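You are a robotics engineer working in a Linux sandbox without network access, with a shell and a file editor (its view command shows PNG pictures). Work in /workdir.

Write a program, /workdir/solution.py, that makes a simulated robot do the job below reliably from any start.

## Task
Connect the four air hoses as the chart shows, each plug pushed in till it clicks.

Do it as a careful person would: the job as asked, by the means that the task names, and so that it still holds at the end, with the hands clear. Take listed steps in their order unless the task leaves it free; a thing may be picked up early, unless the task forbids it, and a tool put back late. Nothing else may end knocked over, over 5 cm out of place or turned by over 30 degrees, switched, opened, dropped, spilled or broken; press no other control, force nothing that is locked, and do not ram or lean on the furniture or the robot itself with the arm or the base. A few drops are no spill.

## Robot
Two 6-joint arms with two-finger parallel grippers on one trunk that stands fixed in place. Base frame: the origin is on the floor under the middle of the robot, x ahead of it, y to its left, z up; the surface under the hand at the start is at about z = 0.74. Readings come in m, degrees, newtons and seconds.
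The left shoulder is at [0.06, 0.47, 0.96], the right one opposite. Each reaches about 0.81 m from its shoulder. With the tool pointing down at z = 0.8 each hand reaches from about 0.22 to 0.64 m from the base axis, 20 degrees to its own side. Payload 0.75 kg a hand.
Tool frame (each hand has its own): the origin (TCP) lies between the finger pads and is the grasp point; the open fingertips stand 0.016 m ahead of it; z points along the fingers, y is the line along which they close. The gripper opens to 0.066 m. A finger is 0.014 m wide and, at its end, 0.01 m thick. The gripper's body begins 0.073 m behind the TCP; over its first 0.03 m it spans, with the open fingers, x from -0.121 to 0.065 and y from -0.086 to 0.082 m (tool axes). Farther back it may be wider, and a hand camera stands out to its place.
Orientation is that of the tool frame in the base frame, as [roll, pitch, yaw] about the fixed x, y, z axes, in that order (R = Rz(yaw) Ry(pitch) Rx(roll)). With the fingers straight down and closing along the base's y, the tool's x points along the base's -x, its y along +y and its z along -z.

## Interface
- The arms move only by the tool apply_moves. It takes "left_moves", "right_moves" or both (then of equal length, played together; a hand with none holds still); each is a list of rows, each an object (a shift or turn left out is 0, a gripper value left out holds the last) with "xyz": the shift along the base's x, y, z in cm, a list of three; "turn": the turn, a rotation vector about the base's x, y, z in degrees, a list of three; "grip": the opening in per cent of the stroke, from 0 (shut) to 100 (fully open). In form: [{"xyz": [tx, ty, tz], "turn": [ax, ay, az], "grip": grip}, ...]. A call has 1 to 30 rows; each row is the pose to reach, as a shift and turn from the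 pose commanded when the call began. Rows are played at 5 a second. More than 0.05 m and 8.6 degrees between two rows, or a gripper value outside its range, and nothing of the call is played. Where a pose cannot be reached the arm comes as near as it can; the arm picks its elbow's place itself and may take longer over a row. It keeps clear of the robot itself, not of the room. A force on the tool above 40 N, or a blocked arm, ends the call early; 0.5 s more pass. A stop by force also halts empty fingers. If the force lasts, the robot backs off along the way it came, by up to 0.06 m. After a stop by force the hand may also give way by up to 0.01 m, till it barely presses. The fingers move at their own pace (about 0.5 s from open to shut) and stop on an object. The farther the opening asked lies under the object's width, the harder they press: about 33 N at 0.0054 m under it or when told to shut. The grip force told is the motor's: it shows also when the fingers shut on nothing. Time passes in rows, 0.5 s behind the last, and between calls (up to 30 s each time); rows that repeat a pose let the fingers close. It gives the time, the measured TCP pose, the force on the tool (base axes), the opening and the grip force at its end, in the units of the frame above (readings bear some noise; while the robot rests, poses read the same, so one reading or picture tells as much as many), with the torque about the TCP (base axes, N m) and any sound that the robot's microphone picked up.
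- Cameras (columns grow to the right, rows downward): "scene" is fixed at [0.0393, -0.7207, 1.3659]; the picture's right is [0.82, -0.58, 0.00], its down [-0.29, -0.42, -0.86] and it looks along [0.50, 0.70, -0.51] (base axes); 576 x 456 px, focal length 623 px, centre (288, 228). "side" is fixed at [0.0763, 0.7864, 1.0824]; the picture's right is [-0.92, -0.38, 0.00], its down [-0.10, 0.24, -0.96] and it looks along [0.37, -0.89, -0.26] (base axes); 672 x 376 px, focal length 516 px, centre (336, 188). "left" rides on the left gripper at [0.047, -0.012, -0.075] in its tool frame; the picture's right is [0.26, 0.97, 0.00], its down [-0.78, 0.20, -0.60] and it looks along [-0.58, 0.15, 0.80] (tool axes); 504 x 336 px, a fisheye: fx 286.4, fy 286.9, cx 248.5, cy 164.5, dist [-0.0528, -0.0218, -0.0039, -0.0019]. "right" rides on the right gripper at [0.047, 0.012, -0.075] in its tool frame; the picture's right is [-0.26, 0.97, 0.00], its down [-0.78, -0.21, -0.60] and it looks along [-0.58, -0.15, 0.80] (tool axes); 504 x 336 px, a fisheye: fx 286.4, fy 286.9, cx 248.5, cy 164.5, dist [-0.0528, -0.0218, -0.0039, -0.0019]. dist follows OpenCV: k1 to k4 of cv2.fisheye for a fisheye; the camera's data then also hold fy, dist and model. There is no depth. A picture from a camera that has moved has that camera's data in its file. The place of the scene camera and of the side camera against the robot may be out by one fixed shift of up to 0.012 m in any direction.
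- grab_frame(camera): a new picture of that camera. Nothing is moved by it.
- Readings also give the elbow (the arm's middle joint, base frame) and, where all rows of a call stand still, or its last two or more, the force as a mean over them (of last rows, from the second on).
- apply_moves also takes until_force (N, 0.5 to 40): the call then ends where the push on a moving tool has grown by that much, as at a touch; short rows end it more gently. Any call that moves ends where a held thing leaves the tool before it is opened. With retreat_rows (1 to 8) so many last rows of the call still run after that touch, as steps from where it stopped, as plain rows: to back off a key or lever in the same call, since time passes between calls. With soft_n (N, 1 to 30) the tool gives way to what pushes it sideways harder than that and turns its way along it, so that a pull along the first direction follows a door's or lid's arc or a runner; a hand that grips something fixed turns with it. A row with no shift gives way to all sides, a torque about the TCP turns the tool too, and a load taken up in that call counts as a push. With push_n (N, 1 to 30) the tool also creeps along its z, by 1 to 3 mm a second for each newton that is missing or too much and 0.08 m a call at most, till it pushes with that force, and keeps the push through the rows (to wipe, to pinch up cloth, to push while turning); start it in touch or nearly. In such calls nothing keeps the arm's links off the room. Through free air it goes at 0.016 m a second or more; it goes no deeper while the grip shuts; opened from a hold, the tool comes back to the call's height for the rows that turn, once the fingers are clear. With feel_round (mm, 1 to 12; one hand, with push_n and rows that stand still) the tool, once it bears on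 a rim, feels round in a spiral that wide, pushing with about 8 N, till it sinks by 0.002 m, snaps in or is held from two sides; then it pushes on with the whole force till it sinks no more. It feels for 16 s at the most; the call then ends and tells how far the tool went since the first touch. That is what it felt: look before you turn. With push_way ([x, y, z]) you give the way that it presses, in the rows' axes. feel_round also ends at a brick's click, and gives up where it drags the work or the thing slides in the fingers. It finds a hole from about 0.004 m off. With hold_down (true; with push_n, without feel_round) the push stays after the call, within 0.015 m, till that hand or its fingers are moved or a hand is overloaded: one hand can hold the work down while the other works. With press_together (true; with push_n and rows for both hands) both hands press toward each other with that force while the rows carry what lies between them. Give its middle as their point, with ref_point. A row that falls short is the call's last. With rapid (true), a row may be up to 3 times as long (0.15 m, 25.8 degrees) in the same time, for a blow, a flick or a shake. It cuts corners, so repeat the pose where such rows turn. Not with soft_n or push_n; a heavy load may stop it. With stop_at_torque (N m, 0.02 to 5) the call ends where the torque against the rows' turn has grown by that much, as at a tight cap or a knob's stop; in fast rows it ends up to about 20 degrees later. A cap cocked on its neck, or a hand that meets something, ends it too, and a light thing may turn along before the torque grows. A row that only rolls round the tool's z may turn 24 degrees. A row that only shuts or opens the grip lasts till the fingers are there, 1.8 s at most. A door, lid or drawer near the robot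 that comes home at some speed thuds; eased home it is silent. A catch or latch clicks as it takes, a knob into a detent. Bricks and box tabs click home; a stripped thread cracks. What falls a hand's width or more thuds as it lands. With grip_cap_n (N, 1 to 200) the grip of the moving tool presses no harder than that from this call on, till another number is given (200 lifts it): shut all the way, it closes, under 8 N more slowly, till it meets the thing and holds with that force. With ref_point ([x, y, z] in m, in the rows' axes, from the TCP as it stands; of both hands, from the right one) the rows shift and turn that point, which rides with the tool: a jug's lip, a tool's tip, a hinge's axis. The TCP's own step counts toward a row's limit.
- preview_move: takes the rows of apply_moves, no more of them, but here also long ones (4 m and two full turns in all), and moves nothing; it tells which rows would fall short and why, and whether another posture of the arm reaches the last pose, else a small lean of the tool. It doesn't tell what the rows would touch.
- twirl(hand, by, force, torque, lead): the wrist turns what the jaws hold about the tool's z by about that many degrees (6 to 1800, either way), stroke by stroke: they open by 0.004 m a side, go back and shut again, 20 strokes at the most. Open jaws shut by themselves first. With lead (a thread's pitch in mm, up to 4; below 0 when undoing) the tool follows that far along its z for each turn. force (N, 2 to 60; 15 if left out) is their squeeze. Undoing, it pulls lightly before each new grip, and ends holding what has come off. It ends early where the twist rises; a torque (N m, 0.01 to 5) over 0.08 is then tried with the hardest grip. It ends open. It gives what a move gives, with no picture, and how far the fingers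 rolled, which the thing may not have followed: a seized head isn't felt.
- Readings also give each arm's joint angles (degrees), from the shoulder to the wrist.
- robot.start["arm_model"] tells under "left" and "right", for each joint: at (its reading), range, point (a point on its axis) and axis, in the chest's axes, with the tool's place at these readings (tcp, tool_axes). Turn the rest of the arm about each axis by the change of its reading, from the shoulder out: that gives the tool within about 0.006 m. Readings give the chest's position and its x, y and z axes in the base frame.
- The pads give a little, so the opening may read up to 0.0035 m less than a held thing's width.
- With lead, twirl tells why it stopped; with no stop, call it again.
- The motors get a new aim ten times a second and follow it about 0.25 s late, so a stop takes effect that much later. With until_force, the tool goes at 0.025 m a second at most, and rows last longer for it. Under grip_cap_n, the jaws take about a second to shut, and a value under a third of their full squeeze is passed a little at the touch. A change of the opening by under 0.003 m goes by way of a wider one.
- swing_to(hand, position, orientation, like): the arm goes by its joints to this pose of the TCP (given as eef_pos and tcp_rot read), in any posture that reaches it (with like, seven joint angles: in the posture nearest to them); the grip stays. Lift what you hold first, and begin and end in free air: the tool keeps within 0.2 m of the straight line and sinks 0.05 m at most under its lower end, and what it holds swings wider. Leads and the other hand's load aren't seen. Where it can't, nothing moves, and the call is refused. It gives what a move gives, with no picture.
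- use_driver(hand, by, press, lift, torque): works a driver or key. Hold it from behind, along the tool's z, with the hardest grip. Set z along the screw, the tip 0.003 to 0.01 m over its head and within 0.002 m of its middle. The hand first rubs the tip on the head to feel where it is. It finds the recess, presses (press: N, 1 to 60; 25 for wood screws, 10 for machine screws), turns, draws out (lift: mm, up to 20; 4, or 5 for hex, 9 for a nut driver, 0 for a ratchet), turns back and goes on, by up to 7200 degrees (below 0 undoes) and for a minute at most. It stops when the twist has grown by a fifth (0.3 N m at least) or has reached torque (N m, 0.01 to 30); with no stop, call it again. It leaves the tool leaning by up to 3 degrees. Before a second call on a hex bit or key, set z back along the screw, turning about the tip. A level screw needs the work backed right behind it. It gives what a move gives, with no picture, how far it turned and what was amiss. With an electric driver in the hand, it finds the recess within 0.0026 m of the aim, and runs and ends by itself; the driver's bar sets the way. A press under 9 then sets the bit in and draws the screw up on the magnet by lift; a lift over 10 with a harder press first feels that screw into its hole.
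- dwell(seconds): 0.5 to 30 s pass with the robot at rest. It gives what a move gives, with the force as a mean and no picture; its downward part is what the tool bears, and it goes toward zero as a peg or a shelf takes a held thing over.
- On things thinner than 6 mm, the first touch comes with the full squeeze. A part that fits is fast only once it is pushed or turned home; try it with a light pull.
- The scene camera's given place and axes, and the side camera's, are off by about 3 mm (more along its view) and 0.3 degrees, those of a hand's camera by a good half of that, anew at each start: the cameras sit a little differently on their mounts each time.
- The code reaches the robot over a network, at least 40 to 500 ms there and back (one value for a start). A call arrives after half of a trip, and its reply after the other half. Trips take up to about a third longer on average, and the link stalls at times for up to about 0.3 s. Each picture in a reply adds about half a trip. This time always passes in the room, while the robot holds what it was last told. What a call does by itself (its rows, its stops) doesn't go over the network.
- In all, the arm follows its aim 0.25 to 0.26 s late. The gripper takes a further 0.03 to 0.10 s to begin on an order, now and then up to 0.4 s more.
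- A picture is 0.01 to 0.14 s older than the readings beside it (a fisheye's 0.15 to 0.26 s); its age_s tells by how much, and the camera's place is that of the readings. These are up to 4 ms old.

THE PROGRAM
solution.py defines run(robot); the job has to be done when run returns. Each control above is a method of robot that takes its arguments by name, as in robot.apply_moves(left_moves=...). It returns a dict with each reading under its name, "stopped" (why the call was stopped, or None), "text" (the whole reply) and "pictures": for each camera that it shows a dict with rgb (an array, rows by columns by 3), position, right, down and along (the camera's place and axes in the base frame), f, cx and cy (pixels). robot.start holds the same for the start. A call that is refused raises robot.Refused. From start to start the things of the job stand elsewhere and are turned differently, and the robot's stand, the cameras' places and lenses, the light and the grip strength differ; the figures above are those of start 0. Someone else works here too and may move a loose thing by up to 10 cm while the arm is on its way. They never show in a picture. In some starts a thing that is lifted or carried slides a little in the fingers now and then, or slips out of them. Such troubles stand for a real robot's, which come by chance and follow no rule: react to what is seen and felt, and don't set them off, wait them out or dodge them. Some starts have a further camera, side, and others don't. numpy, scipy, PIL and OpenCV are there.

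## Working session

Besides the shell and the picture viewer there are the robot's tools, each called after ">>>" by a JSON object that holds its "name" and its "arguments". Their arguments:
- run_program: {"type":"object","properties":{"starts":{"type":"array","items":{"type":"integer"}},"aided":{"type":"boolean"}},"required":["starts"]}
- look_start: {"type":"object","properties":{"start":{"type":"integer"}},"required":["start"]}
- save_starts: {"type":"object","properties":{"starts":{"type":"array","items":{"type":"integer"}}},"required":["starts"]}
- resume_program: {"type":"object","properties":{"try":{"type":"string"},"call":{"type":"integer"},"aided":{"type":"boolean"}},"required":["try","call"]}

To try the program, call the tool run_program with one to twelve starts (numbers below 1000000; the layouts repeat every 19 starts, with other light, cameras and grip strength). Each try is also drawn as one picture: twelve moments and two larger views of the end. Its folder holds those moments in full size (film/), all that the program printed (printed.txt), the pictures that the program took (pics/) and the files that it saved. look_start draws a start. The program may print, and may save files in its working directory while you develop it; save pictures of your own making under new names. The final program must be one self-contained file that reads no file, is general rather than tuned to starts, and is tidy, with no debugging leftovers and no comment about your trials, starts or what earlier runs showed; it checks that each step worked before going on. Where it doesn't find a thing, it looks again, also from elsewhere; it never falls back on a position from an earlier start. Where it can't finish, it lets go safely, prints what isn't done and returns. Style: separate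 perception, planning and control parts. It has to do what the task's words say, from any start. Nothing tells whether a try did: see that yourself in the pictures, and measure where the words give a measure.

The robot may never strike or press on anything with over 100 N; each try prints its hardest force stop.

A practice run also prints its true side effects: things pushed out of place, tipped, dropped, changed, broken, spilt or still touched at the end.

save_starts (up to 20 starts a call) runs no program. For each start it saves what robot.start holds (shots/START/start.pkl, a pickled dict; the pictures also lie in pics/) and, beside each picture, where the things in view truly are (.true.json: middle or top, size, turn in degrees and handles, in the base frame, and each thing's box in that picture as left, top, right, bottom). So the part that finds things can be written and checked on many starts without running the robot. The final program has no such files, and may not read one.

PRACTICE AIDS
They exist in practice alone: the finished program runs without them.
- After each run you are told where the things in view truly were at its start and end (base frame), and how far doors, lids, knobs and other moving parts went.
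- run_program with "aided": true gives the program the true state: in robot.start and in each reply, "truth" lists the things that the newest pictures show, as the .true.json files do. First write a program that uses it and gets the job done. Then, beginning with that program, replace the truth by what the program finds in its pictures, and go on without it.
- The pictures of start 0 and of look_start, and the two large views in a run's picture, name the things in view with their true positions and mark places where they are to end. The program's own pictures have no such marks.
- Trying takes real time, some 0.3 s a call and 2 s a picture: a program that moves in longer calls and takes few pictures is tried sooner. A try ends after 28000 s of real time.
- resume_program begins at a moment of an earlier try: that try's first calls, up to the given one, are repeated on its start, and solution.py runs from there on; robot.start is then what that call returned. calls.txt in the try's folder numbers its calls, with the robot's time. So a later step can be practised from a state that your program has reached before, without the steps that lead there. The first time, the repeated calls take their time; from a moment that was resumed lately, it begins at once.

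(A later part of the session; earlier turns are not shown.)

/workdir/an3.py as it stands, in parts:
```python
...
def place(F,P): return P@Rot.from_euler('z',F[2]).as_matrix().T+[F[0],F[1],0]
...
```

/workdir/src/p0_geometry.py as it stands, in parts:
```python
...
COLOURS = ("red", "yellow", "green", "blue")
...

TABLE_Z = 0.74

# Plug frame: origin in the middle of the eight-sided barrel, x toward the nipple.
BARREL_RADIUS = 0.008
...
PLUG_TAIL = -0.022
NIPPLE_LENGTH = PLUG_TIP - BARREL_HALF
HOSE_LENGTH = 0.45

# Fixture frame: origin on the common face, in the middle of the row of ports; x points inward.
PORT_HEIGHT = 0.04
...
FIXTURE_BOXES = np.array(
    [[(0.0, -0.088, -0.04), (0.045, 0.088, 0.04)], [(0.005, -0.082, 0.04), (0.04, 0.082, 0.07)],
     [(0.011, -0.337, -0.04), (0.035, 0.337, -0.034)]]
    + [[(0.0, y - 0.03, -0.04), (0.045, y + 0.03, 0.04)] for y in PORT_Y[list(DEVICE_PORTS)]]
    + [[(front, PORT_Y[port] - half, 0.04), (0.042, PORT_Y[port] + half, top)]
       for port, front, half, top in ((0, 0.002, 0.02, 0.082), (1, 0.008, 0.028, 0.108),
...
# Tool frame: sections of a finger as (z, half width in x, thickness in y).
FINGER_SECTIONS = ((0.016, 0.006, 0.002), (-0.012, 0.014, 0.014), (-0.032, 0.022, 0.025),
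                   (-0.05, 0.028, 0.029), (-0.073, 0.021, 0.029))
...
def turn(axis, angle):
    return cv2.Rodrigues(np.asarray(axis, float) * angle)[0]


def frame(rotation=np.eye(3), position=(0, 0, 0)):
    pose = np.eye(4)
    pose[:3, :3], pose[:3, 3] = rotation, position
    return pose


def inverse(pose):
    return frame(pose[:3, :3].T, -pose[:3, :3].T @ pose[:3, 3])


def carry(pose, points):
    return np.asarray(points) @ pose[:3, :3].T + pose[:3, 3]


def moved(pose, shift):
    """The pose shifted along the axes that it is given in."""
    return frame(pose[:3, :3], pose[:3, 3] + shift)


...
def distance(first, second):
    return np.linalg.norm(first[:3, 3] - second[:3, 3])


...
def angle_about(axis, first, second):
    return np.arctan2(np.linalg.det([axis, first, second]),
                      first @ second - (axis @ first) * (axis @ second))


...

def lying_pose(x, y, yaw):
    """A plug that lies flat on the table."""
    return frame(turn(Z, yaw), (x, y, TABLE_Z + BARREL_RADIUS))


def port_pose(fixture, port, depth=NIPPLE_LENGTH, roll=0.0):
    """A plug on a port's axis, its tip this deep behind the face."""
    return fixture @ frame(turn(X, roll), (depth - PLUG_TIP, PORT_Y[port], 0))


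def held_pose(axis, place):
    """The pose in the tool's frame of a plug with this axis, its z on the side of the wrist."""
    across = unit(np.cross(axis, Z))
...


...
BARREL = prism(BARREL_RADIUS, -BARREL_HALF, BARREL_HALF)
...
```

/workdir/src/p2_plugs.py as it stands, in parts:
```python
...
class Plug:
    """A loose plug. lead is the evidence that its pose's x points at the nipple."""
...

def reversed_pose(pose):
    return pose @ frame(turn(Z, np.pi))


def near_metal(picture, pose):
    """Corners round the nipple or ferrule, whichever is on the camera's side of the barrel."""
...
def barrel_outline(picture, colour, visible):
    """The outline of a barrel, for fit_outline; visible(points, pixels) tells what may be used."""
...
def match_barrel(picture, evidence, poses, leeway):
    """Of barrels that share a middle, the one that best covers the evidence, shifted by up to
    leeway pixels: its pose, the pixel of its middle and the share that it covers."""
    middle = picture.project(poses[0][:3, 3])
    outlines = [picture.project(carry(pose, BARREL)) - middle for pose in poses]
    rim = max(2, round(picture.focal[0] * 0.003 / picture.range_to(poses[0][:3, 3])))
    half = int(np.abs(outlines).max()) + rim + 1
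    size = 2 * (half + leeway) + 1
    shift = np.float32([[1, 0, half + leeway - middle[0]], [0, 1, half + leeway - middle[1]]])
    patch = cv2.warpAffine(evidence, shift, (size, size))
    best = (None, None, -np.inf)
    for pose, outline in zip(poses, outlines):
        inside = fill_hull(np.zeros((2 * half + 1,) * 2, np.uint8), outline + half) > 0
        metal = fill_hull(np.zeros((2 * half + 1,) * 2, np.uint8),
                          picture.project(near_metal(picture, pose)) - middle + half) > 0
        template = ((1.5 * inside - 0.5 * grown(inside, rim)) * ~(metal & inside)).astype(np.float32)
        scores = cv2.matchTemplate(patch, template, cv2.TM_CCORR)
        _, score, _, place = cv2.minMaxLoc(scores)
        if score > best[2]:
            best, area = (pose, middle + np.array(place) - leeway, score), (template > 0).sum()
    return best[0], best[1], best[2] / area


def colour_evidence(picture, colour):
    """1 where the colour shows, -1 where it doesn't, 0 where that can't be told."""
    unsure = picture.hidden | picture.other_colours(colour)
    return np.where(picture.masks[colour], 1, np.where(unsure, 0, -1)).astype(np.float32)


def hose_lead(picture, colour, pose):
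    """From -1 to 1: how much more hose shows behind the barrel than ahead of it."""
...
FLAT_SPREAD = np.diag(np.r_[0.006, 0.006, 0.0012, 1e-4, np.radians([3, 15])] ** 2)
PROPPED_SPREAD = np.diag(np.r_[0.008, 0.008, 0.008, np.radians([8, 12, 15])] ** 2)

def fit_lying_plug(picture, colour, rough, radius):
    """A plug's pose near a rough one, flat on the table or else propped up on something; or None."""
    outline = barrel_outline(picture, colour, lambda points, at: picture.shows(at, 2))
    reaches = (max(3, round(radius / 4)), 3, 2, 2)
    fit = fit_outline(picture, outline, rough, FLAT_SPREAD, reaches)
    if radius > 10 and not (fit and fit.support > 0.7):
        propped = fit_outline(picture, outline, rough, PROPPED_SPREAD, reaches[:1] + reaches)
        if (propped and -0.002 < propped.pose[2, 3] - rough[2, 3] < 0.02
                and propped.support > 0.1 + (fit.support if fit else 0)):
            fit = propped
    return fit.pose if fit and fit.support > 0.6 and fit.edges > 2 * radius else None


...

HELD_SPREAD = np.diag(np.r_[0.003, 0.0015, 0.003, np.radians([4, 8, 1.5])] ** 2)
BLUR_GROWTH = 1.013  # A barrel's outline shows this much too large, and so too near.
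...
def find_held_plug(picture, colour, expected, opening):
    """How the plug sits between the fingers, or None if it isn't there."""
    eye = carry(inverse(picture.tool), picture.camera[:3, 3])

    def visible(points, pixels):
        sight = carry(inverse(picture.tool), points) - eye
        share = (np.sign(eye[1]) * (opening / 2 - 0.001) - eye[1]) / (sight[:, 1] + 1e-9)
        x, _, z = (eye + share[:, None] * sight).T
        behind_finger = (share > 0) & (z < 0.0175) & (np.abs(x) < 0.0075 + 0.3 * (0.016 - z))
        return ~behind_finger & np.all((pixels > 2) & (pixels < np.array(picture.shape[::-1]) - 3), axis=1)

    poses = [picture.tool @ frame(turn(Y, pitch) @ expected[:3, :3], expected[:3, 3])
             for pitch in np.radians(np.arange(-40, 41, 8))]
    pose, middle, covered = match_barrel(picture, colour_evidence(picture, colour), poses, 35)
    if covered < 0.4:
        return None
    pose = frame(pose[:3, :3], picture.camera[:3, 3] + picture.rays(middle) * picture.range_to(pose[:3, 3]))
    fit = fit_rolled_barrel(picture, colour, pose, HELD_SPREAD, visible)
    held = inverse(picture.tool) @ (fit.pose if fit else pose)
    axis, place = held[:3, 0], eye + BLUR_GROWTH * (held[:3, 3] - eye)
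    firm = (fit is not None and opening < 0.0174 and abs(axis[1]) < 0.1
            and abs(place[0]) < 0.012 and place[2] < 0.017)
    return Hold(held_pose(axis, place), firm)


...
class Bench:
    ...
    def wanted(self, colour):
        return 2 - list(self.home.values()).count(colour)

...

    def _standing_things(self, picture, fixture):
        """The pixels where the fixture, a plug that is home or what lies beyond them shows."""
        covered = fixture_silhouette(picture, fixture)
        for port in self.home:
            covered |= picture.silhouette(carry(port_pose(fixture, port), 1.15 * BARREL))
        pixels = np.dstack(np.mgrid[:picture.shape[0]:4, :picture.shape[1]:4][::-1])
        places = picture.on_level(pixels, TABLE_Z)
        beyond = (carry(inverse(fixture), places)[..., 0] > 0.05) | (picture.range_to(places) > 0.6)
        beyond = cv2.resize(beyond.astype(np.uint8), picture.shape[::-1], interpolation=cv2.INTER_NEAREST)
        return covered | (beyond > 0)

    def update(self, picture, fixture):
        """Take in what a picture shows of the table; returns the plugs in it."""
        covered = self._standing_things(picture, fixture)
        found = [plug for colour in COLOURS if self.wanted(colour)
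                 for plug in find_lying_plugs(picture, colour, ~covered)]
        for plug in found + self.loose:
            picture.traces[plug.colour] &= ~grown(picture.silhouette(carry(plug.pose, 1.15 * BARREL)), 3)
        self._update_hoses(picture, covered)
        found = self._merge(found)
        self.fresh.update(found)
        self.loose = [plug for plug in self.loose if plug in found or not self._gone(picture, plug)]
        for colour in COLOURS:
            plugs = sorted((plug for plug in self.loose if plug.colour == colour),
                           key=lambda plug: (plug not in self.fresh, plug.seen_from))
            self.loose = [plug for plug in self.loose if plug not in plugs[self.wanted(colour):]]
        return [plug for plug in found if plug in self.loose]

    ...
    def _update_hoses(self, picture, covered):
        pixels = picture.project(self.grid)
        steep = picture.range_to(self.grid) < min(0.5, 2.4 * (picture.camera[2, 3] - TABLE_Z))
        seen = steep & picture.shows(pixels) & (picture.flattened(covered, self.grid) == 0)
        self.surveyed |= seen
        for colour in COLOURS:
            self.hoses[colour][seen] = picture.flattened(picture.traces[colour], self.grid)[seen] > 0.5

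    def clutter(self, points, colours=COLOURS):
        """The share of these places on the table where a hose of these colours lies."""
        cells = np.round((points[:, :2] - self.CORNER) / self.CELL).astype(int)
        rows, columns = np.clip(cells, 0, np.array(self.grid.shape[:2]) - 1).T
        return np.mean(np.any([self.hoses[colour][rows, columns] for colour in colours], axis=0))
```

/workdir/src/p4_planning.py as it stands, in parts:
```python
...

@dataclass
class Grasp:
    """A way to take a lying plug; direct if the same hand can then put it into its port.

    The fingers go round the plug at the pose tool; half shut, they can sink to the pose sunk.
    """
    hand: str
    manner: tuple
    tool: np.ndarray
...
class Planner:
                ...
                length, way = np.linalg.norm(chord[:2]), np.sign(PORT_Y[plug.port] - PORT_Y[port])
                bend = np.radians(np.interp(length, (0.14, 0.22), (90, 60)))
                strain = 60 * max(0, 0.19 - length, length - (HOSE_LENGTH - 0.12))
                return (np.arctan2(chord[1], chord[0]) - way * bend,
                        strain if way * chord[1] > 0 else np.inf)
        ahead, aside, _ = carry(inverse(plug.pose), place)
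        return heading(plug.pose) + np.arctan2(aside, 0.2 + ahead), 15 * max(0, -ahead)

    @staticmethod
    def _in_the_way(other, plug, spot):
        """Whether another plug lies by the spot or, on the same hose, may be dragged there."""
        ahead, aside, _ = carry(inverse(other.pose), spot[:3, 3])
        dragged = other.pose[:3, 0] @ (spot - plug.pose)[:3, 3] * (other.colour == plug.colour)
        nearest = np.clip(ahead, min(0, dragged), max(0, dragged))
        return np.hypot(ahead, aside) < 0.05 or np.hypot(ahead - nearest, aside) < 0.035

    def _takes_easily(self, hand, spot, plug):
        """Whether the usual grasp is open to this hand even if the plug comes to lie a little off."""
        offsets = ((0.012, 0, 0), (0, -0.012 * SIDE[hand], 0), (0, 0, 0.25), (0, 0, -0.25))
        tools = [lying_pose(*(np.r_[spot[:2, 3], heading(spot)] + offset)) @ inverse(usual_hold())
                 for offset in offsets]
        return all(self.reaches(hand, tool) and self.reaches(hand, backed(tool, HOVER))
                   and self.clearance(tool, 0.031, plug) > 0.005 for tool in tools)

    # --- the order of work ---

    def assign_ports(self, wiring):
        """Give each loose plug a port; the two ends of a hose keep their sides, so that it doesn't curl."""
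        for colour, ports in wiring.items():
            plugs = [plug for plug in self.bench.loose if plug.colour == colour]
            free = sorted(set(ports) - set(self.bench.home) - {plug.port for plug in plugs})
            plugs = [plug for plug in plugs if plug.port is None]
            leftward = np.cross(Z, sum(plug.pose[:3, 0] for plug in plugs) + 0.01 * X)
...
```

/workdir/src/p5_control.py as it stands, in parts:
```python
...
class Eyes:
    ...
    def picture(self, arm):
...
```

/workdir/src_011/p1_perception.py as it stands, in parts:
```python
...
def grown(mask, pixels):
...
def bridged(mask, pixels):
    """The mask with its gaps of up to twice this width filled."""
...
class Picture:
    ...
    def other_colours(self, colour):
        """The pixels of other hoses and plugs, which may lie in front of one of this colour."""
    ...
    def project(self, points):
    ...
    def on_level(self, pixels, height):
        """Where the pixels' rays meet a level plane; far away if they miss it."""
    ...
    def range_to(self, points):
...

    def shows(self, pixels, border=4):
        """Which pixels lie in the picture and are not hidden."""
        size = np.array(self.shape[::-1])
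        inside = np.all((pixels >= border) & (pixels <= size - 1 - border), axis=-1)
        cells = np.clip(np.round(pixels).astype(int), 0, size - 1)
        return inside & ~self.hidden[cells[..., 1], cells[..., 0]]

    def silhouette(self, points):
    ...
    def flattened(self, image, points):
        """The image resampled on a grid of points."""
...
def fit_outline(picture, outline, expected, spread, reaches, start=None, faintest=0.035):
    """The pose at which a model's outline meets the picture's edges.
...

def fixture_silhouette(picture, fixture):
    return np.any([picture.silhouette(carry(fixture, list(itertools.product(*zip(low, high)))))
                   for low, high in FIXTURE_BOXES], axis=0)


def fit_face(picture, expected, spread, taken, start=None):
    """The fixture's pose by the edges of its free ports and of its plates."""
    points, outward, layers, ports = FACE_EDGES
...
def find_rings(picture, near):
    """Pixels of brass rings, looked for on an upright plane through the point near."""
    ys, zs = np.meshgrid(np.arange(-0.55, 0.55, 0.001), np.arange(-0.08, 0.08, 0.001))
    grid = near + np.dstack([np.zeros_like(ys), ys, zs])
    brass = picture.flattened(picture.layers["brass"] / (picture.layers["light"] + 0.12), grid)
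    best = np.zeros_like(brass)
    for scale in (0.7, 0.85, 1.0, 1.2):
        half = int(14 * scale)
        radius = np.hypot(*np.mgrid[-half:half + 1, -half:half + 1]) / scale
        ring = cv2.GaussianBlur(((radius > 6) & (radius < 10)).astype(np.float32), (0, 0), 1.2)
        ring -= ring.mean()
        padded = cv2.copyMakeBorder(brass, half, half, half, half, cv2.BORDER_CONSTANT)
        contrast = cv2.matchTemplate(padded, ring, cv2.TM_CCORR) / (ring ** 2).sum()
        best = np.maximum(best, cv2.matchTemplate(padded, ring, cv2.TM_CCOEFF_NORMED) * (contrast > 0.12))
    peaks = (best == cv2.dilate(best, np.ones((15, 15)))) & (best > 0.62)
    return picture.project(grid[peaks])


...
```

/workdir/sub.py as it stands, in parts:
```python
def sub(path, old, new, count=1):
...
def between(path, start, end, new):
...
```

View /workdir/v/a.png

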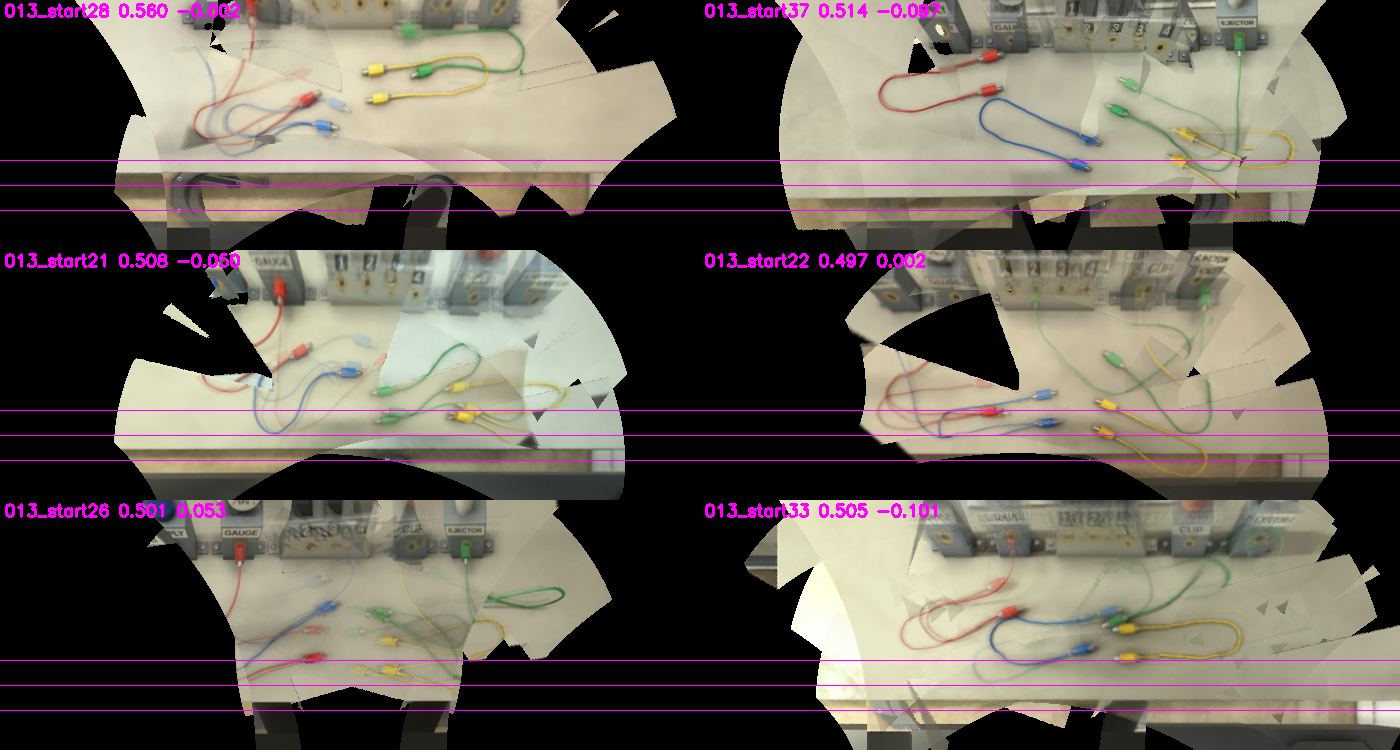

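```bash
cd /workdir; cp -r src src_013; cat sub.py; cat > e1.py <<'EOF'
from sub import *
# ---------------- geometry
sub('p0','TABLE_Z = 0.74\n','TABLE_Z = 0.74\nTABLE_DEPTH = 0.285  # From the fixture\'s face to the table\'s near edge.\n')
sub('p0','HOSE_LENGTH = 0.45\n','HOSE_LENGTH = 0.45\nHOSE_RADIUS = 0.0025\n')
sub('p0','FINGER_SECTIONS = ((0.016, 0.006, 0.002),','FINGER_SECTIONS = ((0.016, 0.007, 0.01),')
sub('p0','''def lying_pose(x, y, yaw):
    """A plug that lies flat on the table."""
    return frame(turn(Z, yaw), (x, y, TABLE_Z + BARREL_RADIUS))
''','''def lying_pose(x, y, yaw, radius=BARREL_RADIUS):
    """A plug, or a piece of hose, that lies flat on the table."""
    return frame(turn(Z, yaw), (x, y, TABLE_Z + radius))


def ahead_of(pose, length):
    """The pose shifted along its own x."""
    return moved(pose, length * pose[:3, 0])


def reversed_pose(pose):
    return pose @ frame(turn(Z, np.pi))
''')
# ---------------- perception
sub('p1','''def fixture_silhouette(picture, fixture):
    return np.any([picture.silhouette(carry(fixture, list(itertools.product(*zip(low, high)))))
                   for low, high in FIXTURE_BOXES], axis=0)
''','''def fixture_silhouette(picture, fixture):
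    """The pixels of the fixture, from a lying plug's height up."""
    lowest = (-np.inf, -np.inf, 2 * BARREL_RADIUS + 0.002 - PORT_HEIGHT)
    boxes = [(np.maximum(low, lowest), high) for low, high in FIXTURE_BOXES if high[2] > lowest[2]]
    return np.any([picture.silhouette(carry(fixture, list(itertools.product(*zip(*box)))))
                   for box in boxes], axis=0)
''')
sub('p1','np.arange(-0.08, 0.08, 0.001))','np.arange(-0.12, 0.1, 0.001))')
sub('p2','''def reversed_pose(pose):
    return pose @ frame(turn(Z, np.pi))


''','')
sub('p2','''    unsure = picture.hidden | picture.other_colours(colour)
    return np.where(picture.masks[colour], 1, np.where(unsure, 0, -1)).astype(np.float32)
''','''    unsure = picture.hidden | picture.other_colours(colour)
    return np.where(unsure, 0, np.where(picture.masks[colour], 1, -1)).astype(np.float32)
''')
between('p2','def fit_lying_plug(','HELD_SPREAD =','''def fit_lying_plug(picture, colour, rough, radius, needed):
    """A plug's pose near a rough one, flat on the table or else propped up on something;
    None unless the needed share of its outline is found."""
    outline = barrel_outline(picture, colour, lambda points, at: picture.shows(at, 2))
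    reaches = (max(3, round(radius / 4)), 3, 2, 2)
    fit = fit_outline(picture, outline, rough, FLAT_SPREAD, reaches)
    if radius > 10 and not (fit and fit.support > 0.7):
        propped = fit_outline(picture, outline, rough, PROPPED_SPREAD, reaches[:1] + reaches)
        if (propped and -0.002 < propped.pose[2, 3] - rough[2, 3] < 0.02
                and propped.support > 0.1 + (fit.support if fit else 0)):
            fit = propped
    return fit.pose if fit and fit.support > needed and fit.edges > 3.3 * needed * radius else None


def find_lying_plugs(picture, colour, allowed, known):
    """The plugs of one colour on the table: where the allowed pixels show a thick patch of it,
    and at the known places, where a glint or a neighbour may hide part of a barrel."""
    level = TABLE_Z + BARREL_RADIUS
    evidence = colour_evidence(picture, colour)
    solid = picture.masks[colour] | (bridged(picture.masks[colour], 9) & picture.other_colours(colour))
    thickness = cv2.distanceTransform((solid & allowed).astype(np.uint8), cv2.DIST_L2, 5)
    pixels = np.argwhere(thickness > 2.1)[:, ::-1]
    places = picture.on_level(pixels, level)
    fullness = thickness[pixels[:, 1], pixels[:, 0]] / picture.size_at(places, BARREL_RADIUS)
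    plugs = []

    def examine(place, needed):
        radius = picture.size_at(place, BARREL_RADIUS)
        poses = [lying_pose(*place[:2], yaw) for yaw in np.radians(np.arange(0, 180, 10))]
        pose, middle, covered = match_barrel(picture, evidence, poses, int(1.5 * radius))
        pose = frame(pose[:3, :3], picture.on_level(middle, level))
        used = grown(picture.silhouette(carry(pose, BARREL)), 2)
        fullness[used[pixels[:, 1], pixels[:, 0]]] = 0
        pose = fit_lying_plug(picture, colour, pose, radius, needed) if covered > 0.5 else None
        if pose is not None and all(distance(pose, plug.pose) > 0.013 for plug in plugs):
            evidence[used] = 0
            lead = hose_lead(picture, colour, pose)
            plugs.append(Plug(colour, pose if lead >= 0 else reversed_pose(pose), abs(lead),
                              picture.range_to(pose[:3, 3])))

    for _ in range(8):
        if not len(pixels) or fullness.max() < 0.47:
            break
        peak = np.minimum(fullness, 1.1).argmax()
        fullness[peak] = 0
        examine(places[peak], 0.6)
    for pose in known:
        if (picture.range_to(pose[:3, 3]) < 0.22 and picture.shows(picture.project(pose[:3, 3]))
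                and all(distance(pose, plug.pose) > 0.013 for plug in plugs)):
            examine(pose[:3, 3], 0.4)
    return plugs


''')
sub('p1','''    def shows(self, pixels, border=4):''','''    def size_at(self, points, length):
        """How many pixels this length has at these points."""
        return self.focal[0] * length / self.range_to(points)

    def shows(self, pixels, border=4):''')
sub('p2','round(picture.focal[0] * 0.003 / picture.range_to(poses[0][:3, 3]))','round(picture.size_at(poses[0][:3, 3], 0.003))')
sub('p2','''@dataclass
class Hold:
    """A plug's pose in the tool's frame; firm if it was measured and lies well between the pads."""
    pose: np.ndarray
    firm: bool


''','')
sub('p2','''    """How the plug sits between the fingers, or None if it isn't there."""''','''    """The plug's pose in the tool's frame and whether it lies well between the pads; or None."""''')
sub('p2','    return Hold(held_pose(axis, place), firm)','    return held_pose(axis, place), firm')
between('p2','    def _standing_things(','        for plug in found + self.loose:','''    @staticmethod
    def _background(picture, fixture):
        """The pixels where the fixture or what lies beyond it shows."""
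        pixels = np.dstack(np.mgrid[:picture.shape[0]:4, :picture.shape[1]:4][::-1])
        places = picture.on_level(pixels, TABLE_Z)
        beyond = (carry(inverse(fixture), places)[..., 0] > 0.05) | (picture.range_to(places) > 0.6)
        beyond = cv2.resize(beyond.astype(np.uint8), picture.shape[::-1], interpolation=cv2.INTER_NEAREST)
        return fixture_silhouette(picture, fixture) | (beyond > 0)

    def update(self, picture, fixture):
        """Take in what a picture shows of the table; returns the plugs in it."""
        for port in self.home:
            picture.hidden |= picture.silhouette(carry(port_pose(fixture, port), 1.15 * BARREL))
        covered = picture.hidden | self._background(picture, fixture)
        found = [plug for colour in COLOURS if self.wanted(colour) for plug in find_lying_plugs(
            picture, colour, ~covered, [plug.pose for plug in self.loose if plug.colour == colour])]
''')
sub('p2','''        seen = steep & picture.shows(pixels) & (picture.flattened(covered, self.grid) == 0)''','''        seen = steep & picture.shows(pixels) & (picture.flattened(covered, self.grid) == 0)''')
sub('p2','''        return np.mean(np.any([self.hoses[colour][rows, columns] for colour in colours], axis=0))
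''','''        return np.mean(np.any([self.hoses[colour][rows, columns] for colour in colours], axis=0))

    def hose_pieces(self, colour):
        """The poses of the straight pieces of a hose; x runs along it, one way or the other."""
        points, pieces = self.grid[self.hoses[colour]][:, :2], []
        for seed in points[::4]:
            near = points[np.linalg.norm(points - seed, axis=1) < 0.015]
            if len(near) < 15 or any(np.linalg.norm(seed - piece[:2, 3]) < 0.01 for piece in pieces):
                continue
            (across, along), axes = np.linalg.eigh(np.cov(near.T))
            if along > max(0.007 ** 2, 4 * across):
                pieces.append(lying_pose(*near.mean(axis=0), np.arctan2(*axes[::-1, 1]), HOSE_RADIUS))
        return pieces

    def hose_behind(self, plug):
        """The pieces of hose that lead up to a plug in a plain curve, with x toward it."""
        pieces = []
        for piece in self.hose_pieces(plug.colour):
            chord = carry(plug.pose, PLUG_TAIL * X) - piece[:3, 3]
            piece = piece if piece[:3, 0] @ chord > 0 else reversed_pose(piece)
            bend = angle_about(Z, plug.pose[:3, 0], chord)
            if (0.03 < np.linalg.norm(chord) < 0.1 and abs(bend) < 0.8
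                    and abs(angle_about(Z, plug.pose[:3, 0], piece[:3, 0]) - 1.5 * bend) < 0.45):
                pieces.append(piece)
        return pieces
''')
EOF
python3 e1.py; cat t_reg.py
```

```text
def sub(path, old, new, count=1):
    path='/workdir/src/'+[f for f in __import__('os').listdir('/workdir/src') if f.startswith(path)][0]
    s=open(path).read(); assert old in s, old; open(path,'w').write(s.replace(old,new,count))
def between(path, start, end, new):
    path='/workdir/src/'+[f for f in __import__('os').listdir('/workdir/src') if f.startswith(path)][0]
    s=open(path).read(); a=s.index(start); b=s.index(end,a) if end else len(s); open(path,'w').write(s[:a]+new+s[b:])
from t_view import *
import time
old={}; exec(''.join(open('src_010/'+f).read() for f in sorted(os.listdir('src_010')) if f[0]=='p'),old)
ims=[];lab=[];tot=[0,0];T=[0,0]
for run in sys.argv[1:]:
    S=state(run)
    for n,s in list(S.items())[1::2]:
        if s['hold'] is not None: continue
        t=time.time(); pic,im,s=load(run,n,S); b=Bench(); b.home=s['home']; new=b.update(pic,s['fixture']); T[1]+=time.time()-t
        t=time.time(); P=Picture; Picture=old['Picture']; load.__globals__['Picture']=Picture; pic0,_,_=load(run,n,S); load.__globals__['Picture']=Picture=P
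        b=old['Bench'](); b.home=s['home']; o=b.update(pic0,s['fixture']); T[0]+=time.time()-t
        tot[0]+=len(o); tot[1]+=len(new)
        lost=[p for p in o if all(distance(p.pose,q.pose)>0.004 for q in new)]; got=[p for p in new if all(distance(p.pose,q.pose)>0.004 for q in o)]
        if lost or got:
            for p in lost: draw(im,pic,p.pose,(255,255,0))
            for p in got: draw(im,pic,p.pose)
            c=pic.project((lost+got)[0].pose[:3,3]); k=cv2.getRectSubPix(im,(100,100),tuple(map(float,c))); ims.append(cv2.resize(k,(200,200),interpolation=cv2.INTER_CUBIC)); lab.append(f'{run[-2:]}#{n} '+' '.join('%.0f'%(1000*p.pose[2,3]) for p in got))
print(tot,T,len(ims)); mont(ims[:48],8,'v/a.png',1,lab)
```

```bash
cd /workdir && wc -l src/*.py src_013/*.py && cat build.sh sub.py && cat src/p0_geometry.py
```

```text
    75 src/dev.py
   241 src/p0_geometry.py
   367 src/p1_perception.py
   345 src/p2_plugs.py
   185 src/p3_chart.py
   350 src/p4_planning.py
   434 src/p5_control.py
   203 src/p6_job.py
    75 src_013/dev.py
   230 src_013/p0_geometry.py
   360 src_013/p1_perception.py
   321 src_013/p2_plugs.py
   185 src_013/p3_chart.py
   350 src_013/p4_planning.py
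   434 src_013/p5_control.py
   203 src_013/p6_job.py
  4358 total
#!/bin/bash
cd /workdir/src
if [ "$1" = final ]; then cat p?_*.py > ../solution.py; else cat p?_*.py dev.py > ../solution.py; fi
python3 -m py_compile ../solution.py && wc -l ../solution.py
def sub(path, old, new, count=1):
    path='/workdir/src/'+[f for f in __import__('os').listdir('/workdir/src') if f.startswith(path)][0]
    s=open(path).read(); assert old in s, old; open(path,'w').write(s.replace(old,new,count))
def between(path, start, end, new):
    path='/workdir/src/'+[f for f in __import__('os').listdir('/workdir/src') if f.startswith(path)][0]
    s=open(path).read(); a=s.index(start); b=s.index(end,a) if end else len(s); open(path,'w').write(s[:a]+new+s[b:])
"""Connects four air hoses between a valve block and four devices, as the hose chart shows.

Geometry    frames, arm kinematics and the measures of plugs, fixture and gripper
Perception  finds fixture, chart and plugs in the hand cameras and calibrates the arms on the way
Planning    chooses the next plug, the arm, the grasp and, where needed, a place to hand it over
Control     moves the soft arms precisely, picks, lays down and inserts plugs
Job         repeats look, plan and act until every plug is seen to be home

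Lengths are in metres, angles in radians unless a name says otherwise, poses are 4 x 4 matrices.
"""
import functools
import itertools
from dataclasses import dataclass

import cv2
import numpy as np
from scipy.ndimage import map_coordinates
from scipy.optimize import linear_sum_assignment
from scipy.spatial.transform import Rotation

# ======================================================================================
# Geometry
# ======================================================================================

HANDS = ("left", "right")
SIDE = {"left": 1, "right": -1}
COLOURS = ("red", "yellow", "green", "blue")
X, Y, Z = np.eye(3)

TABLE_Z = 0.74
TABLE_DEPTH = 0.285  # From the fixture's face to the table's near edge.

# Plug frame: origin in the middle of the eight-sided barrel, x toward the nipple.
BARREL_RADIUS = 0.008
BARREL_HALF = 0.014
PLUG_TIP = 0.028
PLUG_TAIL = -0.022
NIPPLE_LENGTH = PLUG_TIP - BARREL_HALF
HOSE_LENGTH = 0.45
HOSE_RADIUS = 0.0025

# Fixture frame: origin on the common face, in the middle of the row of ports; x points inward.
PORT_HEIGHT = 0.04
PORT_Y = np.array([0.285, 0.172, 0.066, 0.022, -0.022, -0.066, -0.172, -0.285])
VALVE_PORTS = (2, 3, 4, 5)
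DEVICE_PORTS = (0, 1, 6, 7)
RING_RADII = (0.0104, 0.00655, 0.0042)
NUMBER_PLATE = (0.00975, 0.0172, 0.0372)
NAME_PLATE = (0.0289, 0.0193, 0.0364)
FIXTURE_BOXES = np.array(
    [[(0.0, -0.088, -0.04), (0.045, 0.088, 0.04)], [(0.005, -0.082, 0.04), (0.04, 0.082, 0.07)],
     [(0.011, -0.337, -0.04), (0.035, 0.337, -0.034)]]
    + [[(0.0, y - 0.03, -0.04), (0.045, y + 0.03, 0.04)] for y in PORT_Y[list(DEVICE_PORTS)]]
    + [[(front, PORT_Y[port] - half, 0.04), (0.042, PORT_Y[port] + half, top)]
       for port, front, half, top in ((0, 0.002, 0.02, 0.082), (1, 0.008, 0.028, 0.108),
                                      (6, 0.002, 0.02, 0.082), (7, 0.01, 0.012, 0.087))])

# Tool frame: sections of a finger as (z, half width in x, thickness in y).
FINGER_SECTIONS = ((0.016, 0.007, 0.01), (-0.012, 0.014, 0.014), (-0.032, 0.022, 0.025),
                   (-0.05, 0.028, 0.029), (-0.073, 0.021, 0.029))
HAND_BOXES = np.array([[(-0.02, -0.08, -0.099), (0.02, 0.08, -0.073)],
                       [(-0.042, -0.021, -0.135), (0.01, 0.021, -0.099)],
                       [(-0.121, -0.021, -0.137), (-0.068, 0.021, -0.095)],
                       [(0.04, -0.035, -0.095), (0.065, 0.035, -0.072)],
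                       [(-0.04, -0.04, -0.22), (0.04, 0.04, -0.135)]])
FULL_OPENING = 0.066


def other_hand(hand):
    return HANDS[1 - HANDS.index(hand)]


def turn(axis, angle):
    return cv2.Rodrigues(np.asarray(axis, float) * angle)[0]


def frame(rotation=np.eye(3), position=(0, 0, 0)):
    pose = np.eye(4)
    pose[:3, :3], pose[:3, 3] = rotation, position
    return pose


def inverse(pose):
    return frame(pose[:3, :3].T, -pose[:3, :3].T @ pose[:3, 3])


def carry(pose, points):
    return np.asarray(points) @ pose[:3, :3].T + pose[:3, 3]


def moved(pose, shift):
    """The pose shifted along the axes that it is given in."""
    return frame(pose[:3, :3], pose[:3, 3] + shift)


def twisted(pose, twist):
    """The pose shifted and turned (rotation vector) along its own axes."""
    return pose @ frame(turn(twist[3:6], 1.0), twist[:3])


def twist_between(first, second):
    step = inverse(first) @ second
    return np.r_[step[:3, 3], Rotation.from_matrix(step[:3, :3]).as_rotvec()]


def distance(first, second):
    return np.linalg.norm(first[:3, 3] - second[:3, 3])


def heading(pose):
    return np.arctan2(pose[1, 0], pose[0, 0])


def unit(vectors):
    return vectors / np.linalg.norm(vectors, axis=-1, keepdims=True)


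def nearest_rotation(matrix):
    left, _, right = np.linalg.svd(matrix)
    return left @ right


def angle_about(axis, first, second):
    return np.arctan2(np.linalg.det([axis, first, second]),
                      first @ second - (axis @ first) * (axis @ second))


def tool_axes(yaw, lean, roll=0.0):
    """Fingers down, leaning toward the heading yaw, the hand rolled about that heading."""
    return turn(Z, yaw) @ turn(X, roll) @ turn(Y, -lean) @ np.diag([-1.0, 1.0, -1.0])


def lying_pose(x, y, yaw, radius=BARREL_RADIUS):
    """A plug, or a piece of hose, that lies flat on the table."""
    return frame(turn(Z, yaw), (x, y, TABLE_Z + radius))


def ahead_of(pose, length):
    """The pose shifted along its own x."""
    return moved(pose, length * pose[:3, 0])


def reversed_pose(pose):
    return pose @ frame(turn(Z, np.pi))


def port_pose(fixture, port, depth=NIPPLE_LENGTH, roll=0.0):
    """A plug on a port's axis, its tip this deep behind the face."""
    return fixture @ frame(turn(X, roll), (depth - PLUG_TIP, PORT_Y[port], 0))


def held_pose(axis, place):
    """The pose in the tool's frame of a plug with this axis, its z on the side of the wrist."""
    across = unit(np.cross(axis, Z))
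    return frame(np.c_[axis, across, np.cross(axis, across)], place)


def squared(held):
    """A plug's pose in the tool's frame as the flat pads leave it: in their middle plane."""
    return held_pose(unit(held[:3, 0] * (1, 0, 1)), held[:3, 3] * (1, 0, 1))


def prism(radius, start, end):
    """The corners of an eight-sided rod along x."""
    angles = np.pi / 8 + np.arange(8) * np.pi / 4
    ring = np.c_[np.zeros(8), np.cos(angles), np.sin(angles)] * radius / np.cos(np.pi / 8)
    return np.vstack([ring + start * X, ring + end * X])


BARREL = prism(BARREL_RADIUS, -BARREL_HALF, BARREL_HALF)
NIPPLE = prism(0.004, BARREL_HALF, PLUG_TIP)


def finger_sections(opening, side):
    """The four corners of each cross-section of one finger, from the tip back."""
    return np.array([[(x * half, side * (opening / 2 + y * thick), z)
                      for x, y in ((1, 0), (1, 1), (-1, 1), (-1, 0))]
                     for z, half, thick in FINGER_SECTIONS])


class Chain:
    """Kinematics of a six-joint arm with a spherical wrist."""

    JOINTS = [0, 1, 3, 4, 5, 6]

    def __init__(self, model, chest):
        angles = np.radians(model["at"])[self.JOINTS]
        self.limits = np.radians(model["range"])[self.JOINTS]
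        self.axes = unit(np.array(model["axis"])[self.JOINTS]) @ chest[:3, :3].T
        self.points = carry(chest, np.array(model["point"])[self.JOINTS])
        self.tool = chest @ frame(nearest_rotation(np.array(model["tool_axes"]).T), model["tcp"])
        self.ahead = turn(self.axes[0], -angles[0]) @ (self.points[4] - self.points[1])
        self.tool, self.axes, self.points = self.posture(-angles)
        self.wrist = carry(inverse(self.tool), self.points[4])

    def posture(self, angles):
        """The tool's pose, and each joint's axis and a point on it."""
        rotation, shift, axes, points = np.eye(3), np.zeros(3), [], []
        for axis, point, angle in zip(self.axes, self.points, angles):
            axes.append(rotation @ axis)
            points.append(rotation @ point + shift)
            rotation = rotation @ turn(axis, angle)
            shift = points[-1] - rotation @ point
        return frame(rotation, shift) @ self.tool, np.array(axes), np.array(points)

    def forward(self, angles):
        return self.posture(angles)[0]

    def torques(self, angles, force):
        """The joint torques with which the tool exerts this force."""
        tool, axes, points = self.posture(angles)
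        return np.cross(axes, tool[:3, 3] - points) @ force

    def holding_torques(self, angles):
        """The joint torques that bear the weight of upper arm, forearm and hand."""
        tool, axes, points = self.posture(angles)
        parts = (((points[1] + points[2]) / 2, 7.8, 2), ((points[2] + points[4]) / 2, 8.8, 4),
                 (carry(tool, (0, 0, -0.11)), 8.8, 6))
        return sum(weight * np.cross(axes, middle - points)[:, 2] * (np.arange(6) < joints)
                   for middle, weight, joints in parts)

    def solve(self, pose):
        """Joint angles for a tool pose, elbow up and wrist bent down; stretched if out of reach."""
        axes, points = self.axes, self.points
        reach = carry(pose, self.wrist) - points[1]
        upper, fore = points[2] - points[1], points[4] - points[2]
        cosine = ((reach @ reach - upper @ upper - fore @ fore)
                  / (2 * np.linalg.norm(upper) * np.linalg.norm(fore)))
        elbow = np.arccos(np.clip(cosine, -1, 1)) - angle_about(axes[2], upper, fore)
        waist = angle_about(axes[0], self.ahead, reach)
        shoulder = angle_about(axes[1], upper + turn(axes[2], elbow) @ fore,
                               turn(axes[0], -waist) @ reach)
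        arm = turn(axes[0], waist) @ turn(axes[1], shoulder) @ turn(axes[2], elbow)
        rest = arm.T @ pose[:3, :3] @ self.tool[:3, :3].T
        bend = np.arccos(np.clip(axes[5] @ rest @ axes[5], -1, 1))
        forearm = angle_about(axes[3], turn(axes[4], bend) @ axes[5], rest @ axes[5])
        rest = (turn(axes[3], forearm) @ turn(axes[4], bend)).T @ rest
        spin = angle_about(axes[5], axes[4], rest @ axes[4])
        return np.array([waist, shoulder, elbow, forearm, bend, spin])
```

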